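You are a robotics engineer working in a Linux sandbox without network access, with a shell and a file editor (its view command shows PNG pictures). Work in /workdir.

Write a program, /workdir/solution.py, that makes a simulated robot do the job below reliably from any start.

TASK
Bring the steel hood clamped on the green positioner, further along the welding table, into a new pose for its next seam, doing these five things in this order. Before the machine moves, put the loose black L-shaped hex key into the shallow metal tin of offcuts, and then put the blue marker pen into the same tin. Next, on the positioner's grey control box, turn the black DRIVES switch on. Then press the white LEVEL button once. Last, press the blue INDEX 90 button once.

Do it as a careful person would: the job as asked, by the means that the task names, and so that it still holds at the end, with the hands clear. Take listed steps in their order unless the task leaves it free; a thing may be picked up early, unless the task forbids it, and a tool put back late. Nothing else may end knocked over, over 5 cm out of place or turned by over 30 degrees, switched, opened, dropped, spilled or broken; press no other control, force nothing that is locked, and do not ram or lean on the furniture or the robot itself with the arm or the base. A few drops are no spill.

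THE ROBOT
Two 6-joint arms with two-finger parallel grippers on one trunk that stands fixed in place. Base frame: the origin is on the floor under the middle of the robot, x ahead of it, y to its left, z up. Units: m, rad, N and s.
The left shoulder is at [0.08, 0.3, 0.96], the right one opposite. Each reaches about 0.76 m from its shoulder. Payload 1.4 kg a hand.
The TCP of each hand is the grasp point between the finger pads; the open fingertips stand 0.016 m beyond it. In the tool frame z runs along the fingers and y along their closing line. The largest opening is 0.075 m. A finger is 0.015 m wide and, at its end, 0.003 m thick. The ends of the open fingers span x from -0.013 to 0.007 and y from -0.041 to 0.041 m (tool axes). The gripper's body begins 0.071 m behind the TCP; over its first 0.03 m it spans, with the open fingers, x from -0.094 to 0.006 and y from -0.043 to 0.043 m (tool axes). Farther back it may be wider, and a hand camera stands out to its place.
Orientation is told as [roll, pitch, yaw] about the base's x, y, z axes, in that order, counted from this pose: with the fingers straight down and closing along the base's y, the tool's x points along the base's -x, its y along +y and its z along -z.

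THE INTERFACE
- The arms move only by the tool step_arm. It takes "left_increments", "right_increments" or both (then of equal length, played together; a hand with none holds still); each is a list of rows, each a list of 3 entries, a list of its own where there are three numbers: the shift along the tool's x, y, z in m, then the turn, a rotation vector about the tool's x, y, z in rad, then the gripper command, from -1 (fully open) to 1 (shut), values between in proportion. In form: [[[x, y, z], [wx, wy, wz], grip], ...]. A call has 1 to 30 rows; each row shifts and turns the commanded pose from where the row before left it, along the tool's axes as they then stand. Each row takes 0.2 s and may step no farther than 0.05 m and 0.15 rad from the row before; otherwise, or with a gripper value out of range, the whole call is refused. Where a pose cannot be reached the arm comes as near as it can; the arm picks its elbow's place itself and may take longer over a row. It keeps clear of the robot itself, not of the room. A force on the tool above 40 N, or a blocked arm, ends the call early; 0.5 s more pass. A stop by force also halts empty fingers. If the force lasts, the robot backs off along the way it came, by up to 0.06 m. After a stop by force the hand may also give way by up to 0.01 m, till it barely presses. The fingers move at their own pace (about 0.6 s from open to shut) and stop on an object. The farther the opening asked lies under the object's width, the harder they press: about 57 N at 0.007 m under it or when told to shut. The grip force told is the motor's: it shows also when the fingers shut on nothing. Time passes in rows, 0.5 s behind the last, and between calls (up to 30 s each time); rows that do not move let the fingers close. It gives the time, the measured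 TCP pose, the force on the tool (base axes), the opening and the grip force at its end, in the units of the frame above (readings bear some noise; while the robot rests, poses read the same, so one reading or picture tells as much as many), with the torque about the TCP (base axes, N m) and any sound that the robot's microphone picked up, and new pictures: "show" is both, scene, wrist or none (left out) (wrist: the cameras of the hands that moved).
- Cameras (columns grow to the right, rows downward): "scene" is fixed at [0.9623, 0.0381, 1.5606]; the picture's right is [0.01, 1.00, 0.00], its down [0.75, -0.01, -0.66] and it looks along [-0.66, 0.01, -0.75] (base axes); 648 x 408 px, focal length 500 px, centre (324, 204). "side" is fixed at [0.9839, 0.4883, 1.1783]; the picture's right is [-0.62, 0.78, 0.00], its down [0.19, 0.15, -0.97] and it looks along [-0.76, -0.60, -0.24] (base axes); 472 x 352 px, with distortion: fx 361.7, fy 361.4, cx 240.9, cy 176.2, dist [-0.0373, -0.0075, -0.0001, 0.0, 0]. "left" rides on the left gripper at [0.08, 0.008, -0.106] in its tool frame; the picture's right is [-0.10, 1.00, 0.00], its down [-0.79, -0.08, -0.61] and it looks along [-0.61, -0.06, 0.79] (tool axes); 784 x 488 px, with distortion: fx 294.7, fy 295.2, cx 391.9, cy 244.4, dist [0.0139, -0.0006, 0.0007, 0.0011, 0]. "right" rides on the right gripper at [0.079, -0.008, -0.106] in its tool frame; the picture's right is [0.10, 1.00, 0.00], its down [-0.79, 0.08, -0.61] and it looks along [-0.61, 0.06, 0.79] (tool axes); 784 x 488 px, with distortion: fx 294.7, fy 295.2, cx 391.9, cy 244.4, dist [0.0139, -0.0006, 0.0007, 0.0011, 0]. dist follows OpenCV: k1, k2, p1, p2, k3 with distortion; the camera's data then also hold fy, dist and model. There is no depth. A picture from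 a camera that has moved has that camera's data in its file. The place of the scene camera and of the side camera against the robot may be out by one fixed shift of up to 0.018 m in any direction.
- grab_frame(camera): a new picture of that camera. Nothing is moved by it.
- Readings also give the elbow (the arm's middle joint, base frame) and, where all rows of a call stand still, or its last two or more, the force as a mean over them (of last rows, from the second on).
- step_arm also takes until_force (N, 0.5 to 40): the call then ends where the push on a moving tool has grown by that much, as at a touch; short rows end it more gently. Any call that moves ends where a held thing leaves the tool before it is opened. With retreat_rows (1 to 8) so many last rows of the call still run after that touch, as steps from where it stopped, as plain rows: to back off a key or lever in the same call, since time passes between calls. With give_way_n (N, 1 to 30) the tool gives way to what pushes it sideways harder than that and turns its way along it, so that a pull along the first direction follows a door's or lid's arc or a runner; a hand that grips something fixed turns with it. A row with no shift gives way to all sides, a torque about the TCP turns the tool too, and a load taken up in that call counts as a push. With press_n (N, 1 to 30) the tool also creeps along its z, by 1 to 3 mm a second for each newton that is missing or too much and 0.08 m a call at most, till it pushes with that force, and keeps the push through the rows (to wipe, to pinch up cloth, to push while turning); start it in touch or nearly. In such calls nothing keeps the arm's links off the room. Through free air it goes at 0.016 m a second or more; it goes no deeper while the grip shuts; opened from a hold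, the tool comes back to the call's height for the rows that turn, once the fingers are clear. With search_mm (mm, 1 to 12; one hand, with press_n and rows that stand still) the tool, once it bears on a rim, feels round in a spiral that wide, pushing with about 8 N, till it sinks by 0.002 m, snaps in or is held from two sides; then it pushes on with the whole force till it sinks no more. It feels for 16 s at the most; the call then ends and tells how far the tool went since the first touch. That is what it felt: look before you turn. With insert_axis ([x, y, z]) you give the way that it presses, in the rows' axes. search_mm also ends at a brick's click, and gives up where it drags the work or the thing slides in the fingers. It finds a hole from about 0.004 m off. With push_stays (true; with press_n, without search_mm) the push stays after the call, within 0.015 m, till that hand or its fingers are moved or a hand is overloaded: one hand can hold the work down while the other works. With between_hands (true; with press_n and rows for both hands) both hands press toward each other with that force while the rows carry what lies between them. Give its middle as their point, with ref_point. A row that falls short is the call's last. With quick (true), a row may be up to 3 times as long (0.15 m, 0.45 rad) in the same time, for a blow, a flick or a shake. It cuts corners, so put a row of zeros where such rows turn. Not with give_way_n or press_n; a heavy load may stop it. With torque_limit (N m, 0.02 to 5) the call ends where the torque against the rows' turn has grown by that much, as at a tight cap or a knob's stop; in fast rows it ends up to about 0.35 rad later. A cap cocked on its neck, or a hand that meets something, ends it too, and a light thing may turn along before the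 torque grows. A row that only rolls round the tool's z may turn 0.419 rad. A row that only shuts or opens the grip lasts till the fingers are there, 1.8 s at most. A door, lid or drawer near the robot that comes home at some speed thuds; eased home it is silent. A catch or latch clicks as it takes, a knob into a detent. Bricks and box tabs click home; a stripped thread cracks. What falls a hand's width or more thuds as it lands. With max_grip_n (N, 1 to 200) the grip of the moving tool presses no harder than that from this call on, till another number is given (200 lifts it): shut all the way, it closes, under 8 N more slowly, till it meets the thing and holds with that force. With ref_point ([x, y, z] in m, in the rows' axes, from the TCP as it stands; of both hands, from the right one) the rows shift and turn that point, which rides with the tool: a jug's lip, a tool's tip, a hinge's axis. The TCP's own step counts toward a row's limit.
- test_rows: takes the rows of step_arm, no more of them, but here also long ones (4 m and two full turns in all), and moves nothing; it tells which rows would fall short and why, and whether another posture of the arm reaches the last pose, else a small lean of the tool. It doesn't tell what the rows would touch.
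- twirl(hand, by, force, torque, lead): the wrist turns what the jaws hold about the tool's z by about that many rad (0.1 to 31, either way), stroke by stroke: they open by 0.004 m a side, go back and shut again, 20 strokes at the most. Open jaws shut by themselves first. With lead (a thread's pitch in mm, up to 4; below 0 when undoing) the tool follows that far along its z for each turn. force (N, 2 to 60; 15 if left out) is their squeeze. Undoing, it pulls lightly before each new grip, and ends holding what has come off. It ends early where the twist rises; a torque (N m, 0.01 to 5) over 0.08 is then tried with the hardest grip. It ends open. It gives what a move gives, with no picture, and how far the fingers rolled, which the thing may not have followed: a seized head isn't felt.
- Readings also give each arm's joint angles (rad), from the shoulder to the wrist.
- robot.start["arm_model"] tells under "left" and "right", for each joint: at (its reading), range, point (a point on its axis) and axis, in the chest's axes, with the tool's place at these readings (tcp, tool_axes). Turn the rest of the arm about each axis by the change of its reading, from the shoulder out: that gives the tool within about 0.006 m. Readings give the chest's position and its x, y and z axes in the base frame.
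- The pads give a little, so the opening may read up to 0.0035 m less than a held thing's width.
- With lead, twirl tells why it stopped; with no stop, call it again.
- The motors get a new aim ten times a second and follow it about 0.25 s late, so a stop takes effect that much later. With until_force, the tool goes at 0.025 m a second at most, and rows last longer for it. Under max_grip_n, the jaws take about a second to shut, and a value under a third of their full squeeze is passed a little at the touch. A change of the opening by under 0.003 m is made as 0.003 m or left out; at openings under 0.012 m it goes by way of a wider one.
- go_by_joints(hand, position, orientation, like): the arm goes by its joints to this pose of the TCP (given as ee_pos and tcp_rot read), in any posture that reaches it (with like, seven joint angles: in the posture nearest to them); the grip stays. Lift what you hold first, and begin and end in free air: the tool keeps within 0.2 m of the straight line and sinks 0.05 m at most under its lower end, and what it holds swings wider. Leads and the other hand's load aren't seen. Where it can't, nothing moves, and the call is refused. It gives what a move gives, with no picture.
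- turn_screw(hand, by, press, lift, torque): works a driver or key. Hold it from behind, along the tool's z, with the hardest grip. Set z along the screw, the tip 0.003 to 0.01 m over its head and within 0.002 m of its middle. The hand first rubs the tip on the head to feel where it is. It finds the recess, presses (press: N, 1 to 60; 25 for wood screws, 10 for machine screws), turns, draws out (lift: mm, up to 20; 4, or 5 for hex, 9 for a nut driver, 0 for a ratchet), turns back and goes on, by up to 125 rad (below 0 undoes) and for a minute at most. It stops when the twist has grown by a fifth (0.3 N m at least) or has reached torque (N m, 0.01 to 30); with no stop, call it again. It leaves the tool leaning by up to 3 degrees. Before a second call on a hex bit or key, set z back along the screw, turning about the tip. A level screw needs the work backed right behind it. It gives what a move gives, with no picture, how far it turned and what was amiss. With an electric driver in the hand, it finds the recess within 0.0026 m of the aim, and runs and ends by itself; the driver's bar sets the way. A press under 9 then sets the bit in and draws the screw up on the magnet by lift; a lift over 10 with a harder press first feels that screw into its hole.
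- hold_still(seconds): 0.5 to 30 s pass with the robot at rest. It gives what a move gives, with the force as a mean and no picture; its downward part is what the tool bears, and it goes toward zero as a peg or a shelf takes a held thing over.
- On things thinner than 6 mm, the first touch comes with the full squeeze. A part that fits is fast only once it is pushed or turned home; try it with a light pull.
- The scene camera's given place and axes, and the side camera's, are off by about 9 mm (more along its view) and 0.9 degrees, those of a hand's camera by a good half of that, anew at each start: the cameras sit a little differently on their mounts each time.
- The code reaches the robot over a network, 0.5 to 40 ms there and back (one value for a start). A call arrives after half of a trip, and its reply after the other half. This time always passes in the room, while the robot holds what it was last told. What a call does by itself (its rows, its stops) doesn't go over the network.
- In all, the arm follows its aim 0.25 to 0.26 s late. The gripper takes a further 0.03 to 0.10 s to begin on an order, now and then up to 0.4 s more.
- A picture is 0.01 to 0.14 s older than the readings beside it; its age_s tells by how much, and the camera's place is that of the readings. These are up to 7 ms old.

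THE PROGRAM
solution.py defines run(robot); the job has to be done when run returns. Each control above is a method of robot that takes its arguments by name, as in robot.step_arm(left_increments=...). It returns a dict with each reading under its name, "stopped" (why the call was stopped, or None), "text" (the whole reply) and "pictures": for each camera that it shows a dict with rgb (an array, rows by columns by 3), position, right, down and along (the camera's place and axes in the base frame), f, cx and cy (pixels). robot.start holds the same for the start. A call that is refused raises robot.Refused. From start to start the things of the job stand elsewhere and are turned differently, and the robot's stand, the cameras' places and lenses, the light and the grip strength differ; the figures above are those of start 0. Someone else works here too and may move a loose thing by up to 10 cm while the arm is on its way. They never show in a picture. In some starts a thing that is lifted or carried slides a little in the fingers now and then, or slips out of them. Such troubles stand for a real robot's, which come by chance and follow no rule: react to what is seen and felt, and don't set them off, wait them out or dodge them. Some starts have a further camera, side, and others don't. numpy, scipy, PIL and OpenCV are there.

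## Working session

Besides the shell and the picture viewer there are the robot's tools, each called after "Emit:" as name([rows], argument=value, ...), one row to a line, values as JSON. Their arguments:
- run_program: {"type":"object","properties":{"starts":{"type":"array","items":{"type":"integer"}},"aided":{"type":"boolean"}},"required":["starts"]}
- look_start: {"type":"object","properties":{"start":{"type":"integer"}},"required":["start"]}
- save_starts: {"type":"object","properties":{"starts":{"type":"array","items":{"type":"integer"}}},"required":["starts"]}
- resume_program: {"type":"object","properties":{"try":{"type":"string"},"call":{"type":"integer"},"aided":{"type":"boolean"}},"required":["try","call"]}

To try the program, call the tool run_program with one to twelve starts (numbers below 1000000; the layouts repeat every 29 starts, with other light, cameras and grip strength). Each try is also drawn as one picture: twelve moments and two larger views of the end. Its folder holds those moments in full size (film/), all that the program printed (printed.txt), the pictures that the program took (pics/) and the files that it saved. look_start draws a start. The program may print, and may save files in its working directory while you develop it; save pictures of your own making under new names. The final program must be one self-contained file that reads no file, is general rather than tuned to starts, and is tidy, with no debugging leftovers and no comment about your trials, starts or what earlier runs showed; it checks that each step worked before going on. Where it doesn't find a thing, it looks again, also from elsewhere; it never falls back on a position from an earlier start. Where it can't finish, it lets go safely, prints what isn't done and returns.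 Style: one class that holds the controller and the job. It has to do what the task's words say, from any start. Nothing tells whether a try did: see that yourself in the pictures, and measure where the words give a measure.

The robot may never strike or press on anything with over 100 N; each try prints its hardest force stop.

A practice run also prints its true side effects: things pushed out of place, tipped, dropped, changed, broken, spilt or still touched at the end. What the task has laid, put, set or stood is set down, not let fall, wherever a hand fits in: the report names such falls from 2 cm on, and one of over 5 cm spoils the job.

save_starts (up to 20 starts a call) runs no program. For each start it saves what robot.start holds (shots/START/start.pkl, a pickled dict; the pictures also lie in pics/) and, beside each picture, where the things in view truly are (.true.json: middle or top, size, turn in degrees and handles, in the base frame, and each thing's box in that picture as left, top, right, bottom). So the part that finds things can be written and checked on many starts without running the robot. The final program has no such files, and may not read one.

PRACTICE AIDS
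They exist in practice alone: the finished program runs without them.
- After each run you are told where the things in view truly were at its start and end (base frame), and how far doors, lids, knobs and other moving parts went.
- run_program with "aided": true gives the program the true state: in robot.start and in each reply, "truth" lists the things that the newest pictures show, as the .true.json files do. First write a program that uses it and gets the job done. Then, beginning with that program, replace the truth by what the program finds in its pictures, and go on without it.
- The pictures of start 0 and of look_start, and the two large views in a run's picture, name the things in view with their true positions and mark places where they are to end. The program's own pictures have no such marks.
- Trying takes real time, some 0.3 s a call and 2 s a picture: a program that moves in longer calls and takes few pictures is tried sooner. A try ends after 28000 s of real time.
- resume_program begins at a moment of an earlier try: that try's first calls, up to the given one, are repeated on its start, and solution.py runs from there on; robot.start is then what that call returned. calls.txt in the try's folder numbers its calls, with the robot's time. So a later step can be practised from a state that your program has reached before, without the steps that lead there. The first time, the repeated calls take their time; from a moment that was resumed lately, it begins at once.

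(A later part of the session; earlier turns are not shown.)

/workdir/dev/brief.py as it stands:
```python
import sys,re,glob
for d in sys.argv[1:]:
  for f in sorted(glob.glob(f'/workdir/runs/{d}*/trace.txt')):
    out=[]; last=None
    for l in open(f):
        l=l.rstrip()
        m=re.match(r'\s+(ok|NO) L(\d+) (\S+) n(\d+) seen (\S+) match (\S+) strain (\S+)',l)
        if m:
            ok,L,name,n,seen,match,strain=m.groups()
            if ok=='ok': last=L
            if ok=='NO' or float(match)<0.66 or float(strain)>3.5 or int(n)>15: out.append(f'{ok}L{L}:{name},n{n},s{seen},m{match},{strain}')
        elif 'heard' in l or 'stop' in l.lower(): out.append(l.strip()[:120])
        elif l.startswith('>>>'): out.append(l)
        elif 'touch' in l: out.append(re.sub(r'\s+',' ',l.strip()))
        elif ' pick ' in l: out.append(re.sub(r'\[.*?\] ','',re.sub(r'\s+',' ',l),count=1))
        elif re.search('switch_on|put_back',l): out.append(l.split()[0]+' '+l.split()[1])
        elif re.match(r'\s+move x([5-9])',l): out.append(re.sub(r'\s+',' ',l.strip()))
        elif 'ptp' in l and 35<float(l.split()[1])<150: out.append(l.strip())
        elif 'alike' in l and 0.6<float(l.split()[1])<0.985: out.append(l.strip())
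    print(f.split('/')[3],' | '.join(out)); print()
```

Emit:
run_program(starts=[100,101,102,103,104,105])

```text
start 100: the program ran to its end; ended at 243 s after 164 calls; force stops 0; side effects: none; picture: runs/025_start100/film.png
truly, at the start (base frame, m): hex key middle [0.287, -0.166, 0.802], turned 132.0 degrees; offcut tin middle [0.391, 0.03, 0.822], turned 76.0 degrees; marker pen middle [0.549, 0.148, 0.809], turned 156.0 degrees; drives switch middle [0.676, -0.036, 0.875], turned to 0.0 degrees (shut 0.0, open 90.0); LEVEL button middle [0.596, -0.027, 0.871], slid to -0.0 (shut 0.0, open 0.004); INDEX 90 button middle [0.596, -0.12, 0.871], slid to -0.0 (shut 0.0, open 0.004); TURN button middle [0.596, -0.257, 0.871], slid to -0.0 (shut 0.0, open 0.004); pliers middle [0.602, 0.333, 0.808], turned 12.0 degrees; TILT - button middle [0.596, -0.213, 0.871], slid to -0.0 (shut 0.0, open 0.004); TILT + button middle [0.596, -0.166, 0.871], slid to -0.0 (shut 0.0, open 0.004); steel offcut middle [0.374, 0.06, 0.807], turned 100.0 degrees; steel offcut middle [0.416, 0.054, 0.807], turned 57.0 degrees; red emergency stop button middle [0.687, -0.242, 0.893], slid to 0.0 (shut 0.0, open 0.008); steel offcut middle [0.366, 0.006, 0.807], turned 67.0 degrees; WELD POS button middle [0.596, -0.073, 0.871], slid to -0.0 (shut 0.0, open 0.004); steel offcut middle [0.408, 0.0, 0.807], turned 69.0 degrees
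truly, at the end (base frame, m): hex key middle [0.39, 0.029, 0.812], turned 106.0 degrees; offcut tin middle [0.391, 0.03, 0.822], turned 76.0 degrees; marker pen middle [0.391, 0.028, 0.822], turned 107.0 degrees; drives switch middle [0.676, -0.036, 0.875], turned to 90.0 degrees (shut 0.0, open 90.0); LEVEL button middle [0.596, -0.027, 0.871], slid to -0.0 (shut 0.0, open 0.004); INDEX 90 button middle [0.596, -0.12, 0.871], slid to -0.0 (shut 0.0, open 0.004); pliers middle [0.602, 0.333, 0.808], turned 12.0 degrees; TURN button middle [0.596, -0.257, 0.871], slid to -0.0 (shut 0.0, open 0.004); steel offcut middle [0.374, 0.06, 0.807], turned 100.0 degrees; TILT - button middle [0.596, -0.213, 0.871], slid to -0.0 (shut 0.0, open 0.004); steel offcut middle [0.416, 0.054, 0.807], turned 57.0 degrees
truly, parts that move: drives switch turns from 0 (shut) to 90 (open) degrees: 0 at the start, 0 to 90 on the way, 90 at the end; LEVEL button slides from 0 (shut) to 4 (open) mm: -0 at the start, -0 to 4 on the way, -0 at the end; INDEX 90 button slides from 0 (shut) to 4 (open) mm: -0 at the start, -0 to 4 on the way, -0 at the end; TURN button slides from 0 (shut) to 4 (open) mm: -0 at the start, -0 to -0 on the way, -0 at the end; TILT - button slides from 0 (shut) to 4 (open) mm: -0 at the start, -0 to -0 on the way, -0 at the end; TILT + button slides from 0 (shut) to 4 (open) mm: -0 at the start, -0 to -0 on the way, -0 at the end; red emergency stop button slides from 0 (shut) to 8 (open) mm: 0 at the start, 0 to 0 on the way, 0 at the end; WELD POS button slides from 0 (shut) to 4 (open) mm: -0 at the start, -0 to -0 on the way, -0 at the end
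All five steps are done.

start 101: the program ran to its end; ended at 270 s after 168 calls; force stops 0; side effects: none; picture: runs/025_start101/film.png
truly, at the start (base frame, m): hex key middle [0.279, -0.081, 0.802], turned -42.0 degrees; offcut tin middle [0.367, 0.061, 0.822], turned 29.0 degrees; marker pen middle [0.474, 0.214, 0.809], turned -19.0 degrees; drives switch middle [0.676, 0.014, 0.875], turned to 0.0 degrees (shut 0.0, open 90.0); LEVEL button middle [0.596, 0.023, 0.871], slid to -0.0 (shut 0.0, open 0.004); INDEX 90 button middle [0.596, -0.07, 0.871], slid to -0.0 (shut 0.0, open 0.004); TURN button middle [0.596, -0.207, 0.871], slid to -0.0 (shut 0.0, open 0.004); steel offcut middle [0.378, 0.094, 0.807], turned 52.0 degrees; pliers middle [0.602, 0.383, 0.808], turned 12.0 degrees; TILT - button middle [0.596, -0.163, 0.871], slid to -0.0 (shut 0.0, open 0.004); steel offcut middle [0.402, 0.059, 0.807], turned 9.0 degrees; steel offcut middle [0.332, 0.063, 0.807], turned 19.0 degrees; TILT + button middle [0.596, -0.116, 0.871], slid to -0.0 (shut 0.0, open 0.004); steel offcut middle [0.356, 0.028, 0.807], turned 22.0 degrees; red emergency stop button middle [0.687, -0.192, 0.893], slid to 0.0 (shut 0.0, open 0.008); WELD POS button middle [0.596, -0.023, 0.871], slid to -0.0 (shut 0.0, open 0.004)
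truly, at the end (base frame, m): hex key middle [0.366, 0.062, 0.812], turned -1.0 degrees; offcut tin middle [0.367, 0.061, 0.822], turned 29.0 degrees; marker pen middle [0.37, 0.06, 0.822], turned -3.0 degrees; drives switch middle [0.676, 0.014, 0.875], turned to 89.9 degrees (shut 0.0, open 90.0); LEVEL button middle [0.596, 0.023, 0.871], slid to -0.0 (shut 0.0, open 0.004); INDEX 90 button middle [0.596, -0.07, 0.871], slid to -0.0 (shut 0.0, open 0.004); pliers middle [0.602, 0.383, 0.808], turned 12.0 degrees; TURN button middle [0.596, -0.207, 0.871], slid to -0.0 (shut 0.0, open 0.004); steel offcut middle [0.378, 0.094, 0.807], turned 52.0 degrees; TILT - button middle [0.596, -0.163, 0.871], slid to -0.0 (shut 0.0, open 0.004); steel offcut middle [0.332, 0.063, 0.807], turned 19.0 degrees
truly, parts that move: drives switch turns from 0 (shut) to 90 (open) degrees: 0 at the start, 0 to 89.9 on the way, 89.9 at the end; LEVEL button slides from 0 (shut) to 4 (open) mm: -0 at the start, -0 to 4 on the way, -0 at the end; INDEX 90 button slides from 0 (shut) to 4 (open) mm: -0 at the start, -0 to 4 on the way, -0 at the end; TURN button slides from 0 (shut) to 4 (open) mm: -0 at the start, -0 to -0 on the way, -0 at the end; TILT - button slides from 0 (shut) to 4 (open) mm: -0 at the start, -0 to -0 on the way, -0 at the end; TILT + button slides from 0 (shut) to 4 (open) mm: -0 at the start, -0 to -0 on the way, -0 at the end; red emergency stop button slides from 0 (shut) to 8 (open) mm: 0 at the start, 0 to 0 on the way, 0 at the end; WELD POS button slides from 0 (shut) to 4 (open) mm: -0 at the start, -0 to -0 on the way, -0 at the end
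All five steps are done.

start 102: the program ran to its end; ended at 242 s after 164 calls; force stops 0; side effects: none; picture: runs/025_start102/film.png
truly, at the start (base frame, m): hex key middle [0.293, -0.162, 0.802], turned -126.0 degrees; offcut tin middle [0.336, 0.071, 0.822], turned 21.0 degrees; marker pen middle [0.337, 0.242, 0.809], turned 63.0 degrees; drives switch middle [0.626, -0.036, 0.875], turned to 0.0 degrees (shut 0.0, open 90.0); LEVEL button middle [0.546, -0.027, 0.871], slid to -0.0 (shut 0.0, open 0.004); INDEX 90 button middle [0.546, -0.12, 0.871], slid to -0.0 (shut 0.0, open 0.004); TURN button middle [0.546, -0.257, 0.871], slid to -0.0 (shut 0.0, open 0.004); pliers middle [0.552, 0.333, 0.808], turned 12.0 degrees; TILT - button middle [0.546, -0.213, 0.871], slid to -0.0 (shut 0.0, open 0.004); TILT + button middle [0.546, -0.166, 0.871], slid to -0.0 (shut 0.0, open 0.004); steel offcut middle [0.351, 0.102, 0.807], turned 45.0 degrees; red emergency stop button middle [0.637, -0.242, 0.893], slid to 0.0 (shut 0.0, open 0.008); steel offcut middle [0.37, 0.064, 0.807], turned 2.0 degrees; steel offcut middle [0.302, 0.078, 0.807], turned 12.0 degrees; WELD POS button middle [0.546, -0.073, 0.871], slid to -0.0 (shut 0.0, open 0.004); steel offcut middle [0.321, 0.04, 0.807], turned 14.0 degrees
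truly, at the end (base frame, m): hex key middle [0.336, 0.072, 0.812], turned -129.0 degrees; offcut tin middle [0.336, 0.071, 0.822], turned 21.0 degrees; marker pen middle [0.34, 0.072, 0.821], turned 52.0 degrees; drives switch middle [0.626, -0.036, 0.875], turned to 89.9 degrees (shut 0.0, open 90.0); LEVEL button middle [0.546, -0.027, 0.871], slid to -0.0 (shut 0.0, open 0.004); INDEX 90 button middle [0.546, -0.12, 0.871], slid to -0.0 (shut 0.0, open 0.004); pliers middle [0.552, 0.333, 0.808], turned 12.0 degrees; TURN button middle [0.546, -0.257, 0.871], slid to -0.0 (shut 0.0, open 0.004); TILT - button middle [0.546, -0.213, 0.871], slid to -0.0 (shut 0.0, open 0.004); steel offcut middle [0.351, 0.102, 0.807], turned 45.0 degrees; steel offcut middle [0.302, 0.078, 0.807], turned 12.0 degrees; TILT + button middle [0.546, -0.166, 0.871], slid to -0.0 (shut 0.0, open 0.004); steel offcut middle [0.37, 0.064, 0.807], turned 2.0 degrees; red emergency stop button middle [0.637, -0.242, 0.893], slid to 0.0 (shut 0.0, open 0.008); wire brush middle [0.65, 0.45, 0.82], turned 3.0 degrees; steel offcut middle [0.321, 0.04, 0.807], turned 14.0 degrees
truly, parts that move: drives switch turns from 0 (shut) to 90 (open) degrees: 0 at the start, 0 to 89.9 on the way, 89.9 at the end; LEVEL button slides from 0 (shut) to 4 (open) mm: -0 at the start, -0 to 4 on the way, -0 at the end; INDEX 90 button slides from 0 (shut) to 4 (open) mm: -0 at the start, -0 to 4 on the way, -0 at the end; TURN button slides from 0 (shut) to 4 (open) mm: -0 at the start, -0 to -0 on the way, -0 at the end; TILT - button slides from 0 (shut) to 4 (open) mm: -0 at the start, -0 to -0 on the way, -0 at the end; TILT + button slides from 0 (shut) to 4 (open) mm: -0 at the start, -0 to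 -0 on the way, -0 at the end; red emergency stop button slides from 0 (shut) to 8 (open) mm: 0 at the start, 0 to 0 on the way, 0 at the end; WELD POS button slides from 0 (shut) to 4 (open) mm: -0 at the start, -0 to -0 on the way, -0 at the end
Setback: the marker lies otherwise than planned for.
All five steps are done.

start 103: the program ran to its end; ended at 210 s after 143 calls; force stops 0; side effects: none; picture: runs/025_start103/film.png
truly, at the start (base frame, m): hex key middle [0.327, -0.246, 0.802], turned 142.0 degrees; offcut tin middle [0.346, -0.052, 0.822], turned 118.0 degrees; marker pen middle [0.387, 0.23, 0.809], turned 45.0 degrees; drives switch middle [0.726, -0.086, 0.875], turned to 0.0 degrees (shut 0.0, open 90.0); LEVEL button middle [0.646, -0.077, 0.871], slid to -0.0 (shut 0.0, open 0.004); INDEX 90 button middle [0.646, -0.17, 0.871], slid to -0.0 (shut 0.0, open 0.004); steel offcut middle [0.343, -0.087, 0.807], turned 109.0 degrees; steel offcut middle [0.379, -0.064, 0.807], turned 111.0 degrees; TURN button middle [0.646, -0.307, 0.871], slid to -0.0 (shut 0.0, open 0.004); TILT - button middle [0.646, -0.262, 0.871], slid to -0.0 (shut 0.0, open 0.004); pliers middle [0.652, 0.283, 0.808], turned 12.0 degrees; TILT + button middle [0.646, -0.216, 0.871], slid to -0.0 (shut 0.0, open 0.004); steel offcut middle [0.313, -0.04, 0.807], turned 142.0 degrees; steel offcut middle [0.349, -0.017, 0.807], turned 99.0 degrees; WELD POS button middle [0.646, -0.123, 0.871], slid to -0.0 (shut 0.0, open 0.004); red emergency stop button middle [0.737, -0.292, 0.893], slid to 0.0 (shut 0.0, open 0.008)
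truly, at the end (base frame, m): hex key middle [0.345, -0.054, 0.812], turned 135.0 degrees; offcut tin middle [0.346, -0.052, 0.822], turned 118.0 degrees; marker pen middle [0.343, -0.059, 0.82], turned -32.0 degrees; drives switch middle [0.726, -0.086, 0.875], turned to 89.9 degrees (shut 0.0, open 90.0); LEVEL button middle [0.646, -0.077, 0.871], slid to -0.0 (shut 0.0, open 0.004); INDEX 90 button middle [0.646, -0.17, 0.871], slid to -0.0 (shut 0.0, open 0.004); steel offcut middle [0.343, -0.086, 0.807], turned 109.0 degrees; TURN button middle [0.646, -0.307, 0.871], slid to -0.0 (shut 0.0, open 0.004); steel offcut middle [0.379, -0.064, 0.807], turned 111.0 degrees; TILT - button middle [0.646, -0.262, 0.871], slid to -0.0 (shut 0.0, open 0.004); pliers middle [0.652, 0.283, 0.808], turned 12.0 degrees; steel offcut middle [0.313, -0.04, 0.807], turned 142.0 degrees
truly, parts that move: drives switch turns from 0 (shut) to 90 (open) degrees: 0 at the start, 0 to 89.9 on the way, 89.9 at the end; LEVEL button slides from 0 (shut) to 4 (open) mm: -0 at the start, -0 to 4 on the way, -0 at the end; INDEX 90 button slides from 0 (shut) to 4 (open) mm: -0 at the start, -0 to 4 on the way, -0 at the end; TURN button slides from 0 (shut) to 4 (open) mm: -0 at the start, -0 to -0 on the way, -0 at the end; TILT - button slides from 0 (shut) to 4 (open) mm: -0 at the start, -0 to -0 on the way, -0 at the end; TILT + button slides from 0 (shut) to 4 (open) mm: -0 at the start, -0 to -0 on the way, -0 at the end; WELD POS button slides from 0 (shut) to 4 (open) mm: -0 at the start, -0 to -0 on the way, -0 at the end; red emergency stop button slides from 0 (shut) to 8 (open) mm: 0 at the start, 0 to 0 on the way, 0 at the end
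All five steps are done.

start 104: the program ran to its end; ended at 271 s after 172 calls; force stops 0; side effects: hex key was let fall 2 cm into its place; picture: runs/025_start104/film.png
truly, at the start (base frame, m): hex key middle [0.422, -0.116, 0.802], turned 25.0 degrees; offcut tin middle [0.405, 0.049, 0.822], turned -122.0 degrees; marker pen middle [0.538, 0.193, 0.809], turned 99.0 degrees; drives switch middle [0.726, 0.014, 0.875], turned to 0.0 degrees (shut 0.0, open 90.0); LEVEL button middle [0.646, 0.023, 0.871], slid to -0.0 (shut 0.0, open 0.004); INDEX 90 button middle [0.646, -0.07, 0.871], slid to -0.0 (shut 0.0, open 0.004); steel offcut middle [0.399, 0.083, 0.807], turned -129.0 degrees; steel offcut middle [0.436, 0.064, 0.807], turned -131.0 degrees; pliers middle [0.652, 0.383, 0.808], turned 12.0 degrees; TURN button middle [0.646, -0.207, 0.871], slid to -0.0 (shut 0.0, open 0.004); steel offcut middle [0.374, 0.034, 0.807], turned -141.0 degrees; TILT - button middle [0.646, -0.163, 0.871], slid to -0.0 (shut 0.0, open 0.004); steel offcut middle [0.411, 0.015, 0.807], turned -98.0 degrees; TILT + button middle [0.646, -0.116, 0.871], slid to -0.0 (shut 0.0, open 0.004); red emergency stop button middle [0.737, -0.192, 0.893], slid to 0.0 (shut 0.0, open 0.008); WELD POS button middle [0.646, -0.023, 0.871], slid to -0.0 (shut 0.0, open 0.004)
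truly, at the end (base frame, m): hex key middle [0.394, 0.053, 0.807], turned 41.0 degrees; offcut tin middle [0.405, 0.049, 0.822], turned -122.0 degrees; marker pen middle [0.397, 0.049, 0.822], turned 87.0 degrees; drives switch middle [0.726, 0.014, 0.875], turned to 90.0 degrees (shut 0.0, open 90.0); LEVEL button middle [0.646, 0.023, 0.871], slid to -0.0 (shut 0.0, open 0.004); INDEX 90 button middle [0.646, -0.07, 0.871], slid to -0.0 (shut 0.0, open 0.004); pliers middle [0.652, 0.383, 0.808], turned 12.0 degrees; steel offcut middle [0.399, 0.083, 0.807], turned -129.0 degrees; steel offcut middle [0.436, 0.064, 0.807], turned -131.0 degrees; steel offcut middle [0.374, 0.034, 0.807], turned -141.0 degrees
truly, parts that move: drives switch turns from 0 (shut) to 90 (open) degrees: 0 at the start, 0 to 90 on the way, 90 at the end; LEVEL button slides from 0 (shut) to 4 (open) mm: -0 at the start, -0 to 4 on the way, -0 at the end; INDEX 90 button slides from 0 (shut) to 4 (open) mm: -0 at the start, -0 to 4 on the way, -0 at the end; TURN button slides from 0 (shut) to 4 (open) mm: -0 at the start, -0 to -0 on the way, -0 at the end; TILT - button slides from 0 (shut) to 4 (open) mm: -0 at the start, -0 to -0 on the way, -0 at the end; TILT + button slides from 0 (shut) to 4 (open) mm: -0 at the start, -0 to -0 on the way, -0 at the end; red emergency stop button slides from 0 (shut) to 8 (open) mm: 0 at the start, 0 to 0 on the way, 0 at the end; WELD POS button slides from 0 (shut) to 4 (open) mm: -0 at the start, -0 to -0 on the way, -0 at the end
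All five steps are done.

start 105: the program ran to its end; ended at 287 s after 160 calls; force stops 0; side effects: none; picture: runs/025_start105/film.png
truly, at the start (base frame, m): hex key middle [0.439, 0.049, 0.802], turned -75.0 degrees; offcut tin middle [0.292, 0.114, 0.822], turned 116.0 degrees; marker pen middle [0.494, 0.138, 0.809], turned 13.0 degrees; drives switch middle [0.676, 0.014, 0.875], turned to 0.0 degrees (shut 0.0, open 90.0); LEVEL button middle [0.596, 0.023, 0.871], slid to -0.0 (shut 0.0, open 0.004); INDEX 90 button middle [0.596, -0.07, 0.871], slid to -0.0 (shut 0.0, open 0.004); steel offcut middle [0.296, 0.148, 0.807], turned 97.0 degrees; TURN button middle [0.596, -0.207, 0.871], slid to -0.0 (shut 0.0, open 0.004); pliers middle [0.602, 0.383, 0.808], turned 12.0 degrees; steel offcut middle [0.324, 0.101, 0.807], turned 109.0 degrees; steel offcut middle [0.26, 0.127, 0.807], turned 140.0 degrees; TILT - button middle [0.596, -0.163, 0.871], slid to -0.0 (shut 0.0, open 0.004); steel offcut middle [0.288, 0.08, 0.807], turned 107.0 degrees; TILT + button middle [0.596, -0.116, 0.871], slid to -0.0 (shut 0.0, open 0.004); red emergency stop button middle [0.687, -0.192, 0.893], slid to 0.0 (shut 0.0, open 0.008); WELD POS button middle [0.596, -0.023, 0.871], slid to -0.0 (shut 0.0, open 0.004)
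truly, at the end (base frame, m): hex key middle [0.293, 0.114, 0.812], turned -79.0 degrees; offcut tin middle [0.292, 0.114, 0.822], turned 116.0 degrees; marker pen middle [0.295, 0.113, 0.822], turned -33.0 degrees; drives switch middle [0.676, 0.014, 0.875], turned to 89.9 degrees (shut 0.0, open 90.0); LEVEL button middle [0.596, 0.023, 0.871], slid to -0.0 (shut 0.0, open 0.004); INDEX 90 button middle [0.596, -0.07, 0.871], slid to -0.0 (shut 0.0, open 0.004); steel offcut middle [0.296, 0.148, 0.807], turned 97.0 degrees; steel offcut middle [0.26, 0.127, 0.807], turned 140.0 degrees; pliers middle [0.602, 0.383, 0.808], turned 12.0 degrees; steel offcut middle [0.324, 0.101, 0.807], turned 109.0 degrees; steel offcut middle [0.288, 0.08, 0.807], turned 107.0 degrees; TURN button middle [0.596, -0.207, 0.871], slid to -0.0 (shut 0.0, open 0.004); TILT - button middle [0.596, -0.163, 0.871], slid to -0.0 (shut 0.0, open 0.004)
truly, parts that move: drives switch turns from 0 (shut) to 90 (open) degrees: 0 at the start, 0 to 89.9 on the way, 89.9 at the end; LEVEL button slides from 0 (shut) to 4 (open) mm: -0 at the start, -0 to 4 on the way, -0 at the end; INDEX 90 button slides from 0 (shut) to 4 (open) mm: -0 at the start, -0 to 4 on the way, -0 at the end; TURN button slides from 0 (shut) to 4 (open) mm: -0 at the start, -0 to -0 on the way, -0 at the end; TILT - button slides from 0 (shut) to 4 (open) mm: -0 at the start, -0 to -0 on the way, -0 at the end; TILT + button slides from 0 (shut) to 4 (open) mm: -0 at the start, -0 to -0 on the way, -0 at the end; red emergency stop button slides from 0 (shut) to 8 (open) mm: 0 at the start, 0 to 0 on the way, 0 at the end; WELD POS button slides from 0 (shut) to 4 (open) mm: -0 at the start, -0 to -0 on the way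, -0 at the end
Setback: the marker lies otherwise than planned for.
All five steps are done.
```

```bash
cd /workdir; python dev/brief.py 025 | sed 's/| touch[^|]*//g' | sed 's/| >>> Setback: the [a-z]* arm stop[^|]*//g'
```

```text
025_start100 63.4 pick right key [ 0. 10. 0.] | 115.6 pick left marker [180. 20. 0.] | okL20:marker(held),n20,s0.73,m0.80,0.4 | okL21:marker(held),n35,s0.74,m0.77,0.2 | okL22:marker(held),n35,s0.76,m0.76,0.1 | 156.0 switch_on | t 176.1 ['heard: click'] | 191.8 switch_on | t 212.5 ['heard: click'] | t 231.0 ['heard: click'] | >>> All five steps are done.

025_start101 84.8 pick left key [0. 5. 0.] | 143.6 pick left marker [ 0. 10. 0.] | 186.2 switch_on | t 211.8 ['heard: click'] | 214.2 switch_on | t 236.3 ['heard: click'] | move x6 [-0.4 -1.2 1. ] elbow 0.73 | t 257.2 ['heard: click'] | >>> All five steps are done.

025_start102 59.2 pick right key [180. 5. 0.] | 113.0 pick left marker [ 0. 10. 0.] | NOL19:marker,n15,s1.00,m0.06,2.3 | NOL19:marker,n1,s1.00,m0.06,2.3 | >>> Setback: the marker lies otherwise than planned for. | 123.1 pick left marker [0. 5. 0.] | okL23:marker(held),n35,s0.64,m0.79,0.4 | okL24:marker(held),n35,s0.64,m0.69,0.0 | okL25:marker(held),n35,s0.65,m0.78,0.1 | 146.9 switch_on | t 187.2 ['heard: click'] | 189.5 switch_on | t 208.9 ['heard: click'] | move x7 [-0.1 0.2 0.5] elbow 0.78 | t 229.1 ['heard: click'] | >>> All five steps are done.

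025_start103 55.7 pick right key [180. -5. 0.] | 96.7 pick left marker [ 0. 10. 0.] | okL21:marker(held),n35,s0.62,m0.73,0.1 | 135.4 switch_on | t 156.7 ['heard: click'] | 158.9 switch_on | t 181.0 ['heard: click'] | t 197.8 ['heard: click'] | >>> All five steps are done.

025_start104 60.8 pick right key [ 0. 10. 0.] | NOL15:key,n15,s1.00,m0.30,1.8 | 110.0 pick left marker [180. 15. 0.] | okL20:marker(held),n35,s0.67,m0.72,0.3 | okL21:marker(held),n35,s0.66,m0.69,0.1 | okL22:marker(held),n35,s0.66,m0.72,0.1 | 148.8 switch_on | t 169.4 ['heard: click'] | 185.1 switch_on | move x6 [0.9 0. 1.7] elbow 0.68 | t 225.1 ['heard: click'] | t 257.2 ['heard: click'] | >>> All five steps are done.

025_start105 77.4 pick left key [0. 5. 0.] | 124.6 pick left marker [ 0. 10. 0.] | NOL19:marker,n15,s1.00,m0.00,0.0 | NOL19:marker,n1,s1.00,m0.00,0.0 | >>> Setback: the marker lies otherwise than planned for. | 137.6 pick left marker [ 0. 10. 0.] | okL24:marker(held),n35,s0.64,m0.76,0.1 | okL25:marker(held),n35,s0.64,m0.76,0.1 | 167.5 switch_on | t 197.9 ['heard: click'] | 200.2 switch_on | t 237.2 ['heard: click'] | t 274.0 ['heard: click'] | >>> All five steps are done.
```

```bash
cd /workdir; ls; ls dev dev/src; wc -l dev/src/*.py; cat dev/mk.sh
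```

```text
__pycache__
dev
pics
runs
shots
solution.py
start0
dev:
V.pkl
V2.pkl
ba.py
ba2.py
brief.py
c_control_old.py
cal.py
common.py
e_knob.py
e_knob2.py
e_knob3.py
e_probe.py
ed.py
ev.pkl
ev.py
ev2.py
exp_base.py
exp_lib.py
fing.py
held.pkl
keep.pkl
kin.py
knobv.py
lag.py
lag2.py
lag3.py
m0.png
m1.png
m2.png
mk.sh
o1.txt
o2.txt
objv.py
reach.py
src
stiff.py
t1.py
t10.py
t11.py
t12.py
t13.py
t14.py
t15.py
t16.py
t17.py
t18.py
t19.py
t2.py
t20.py
t21.py
t22.py
t23.py
t3.py
t4.py
t5.py
t6.py
t7.py
t8.py
t9.py
tv.py
z.png
z2.png

dev/src:
a_geometry.py
b_vision.py
c_plan.py
d_job.py
e_cut.py
e_grasp.py
e_press.py
e_press2.py
e_press3.py
e_slip.py
x_debug.py
  146 dev/src/a_geometry.py
  321 dev/src/b_vision.py
  148 dev/src/c_plan.py
  505 dev/src/d_job.py
    2 dev/src/e_cut.py
   28 dev/src/e_grasp.py
   36 dev/src/e_press.py
   37 dev/src/e_press2.py
   35 dev/src/e_press3.py
   22 dev/src/e_slip.py
   71 dev/src/x_debug.py
 1351 total
#!/bin/bash
cd /workdir/dev/src; cat a_geometry.py b_vision.py c_plan.py d_job.py "$@" > /workdir/solution.py; python -m py_compile /workdir/solution.py
```

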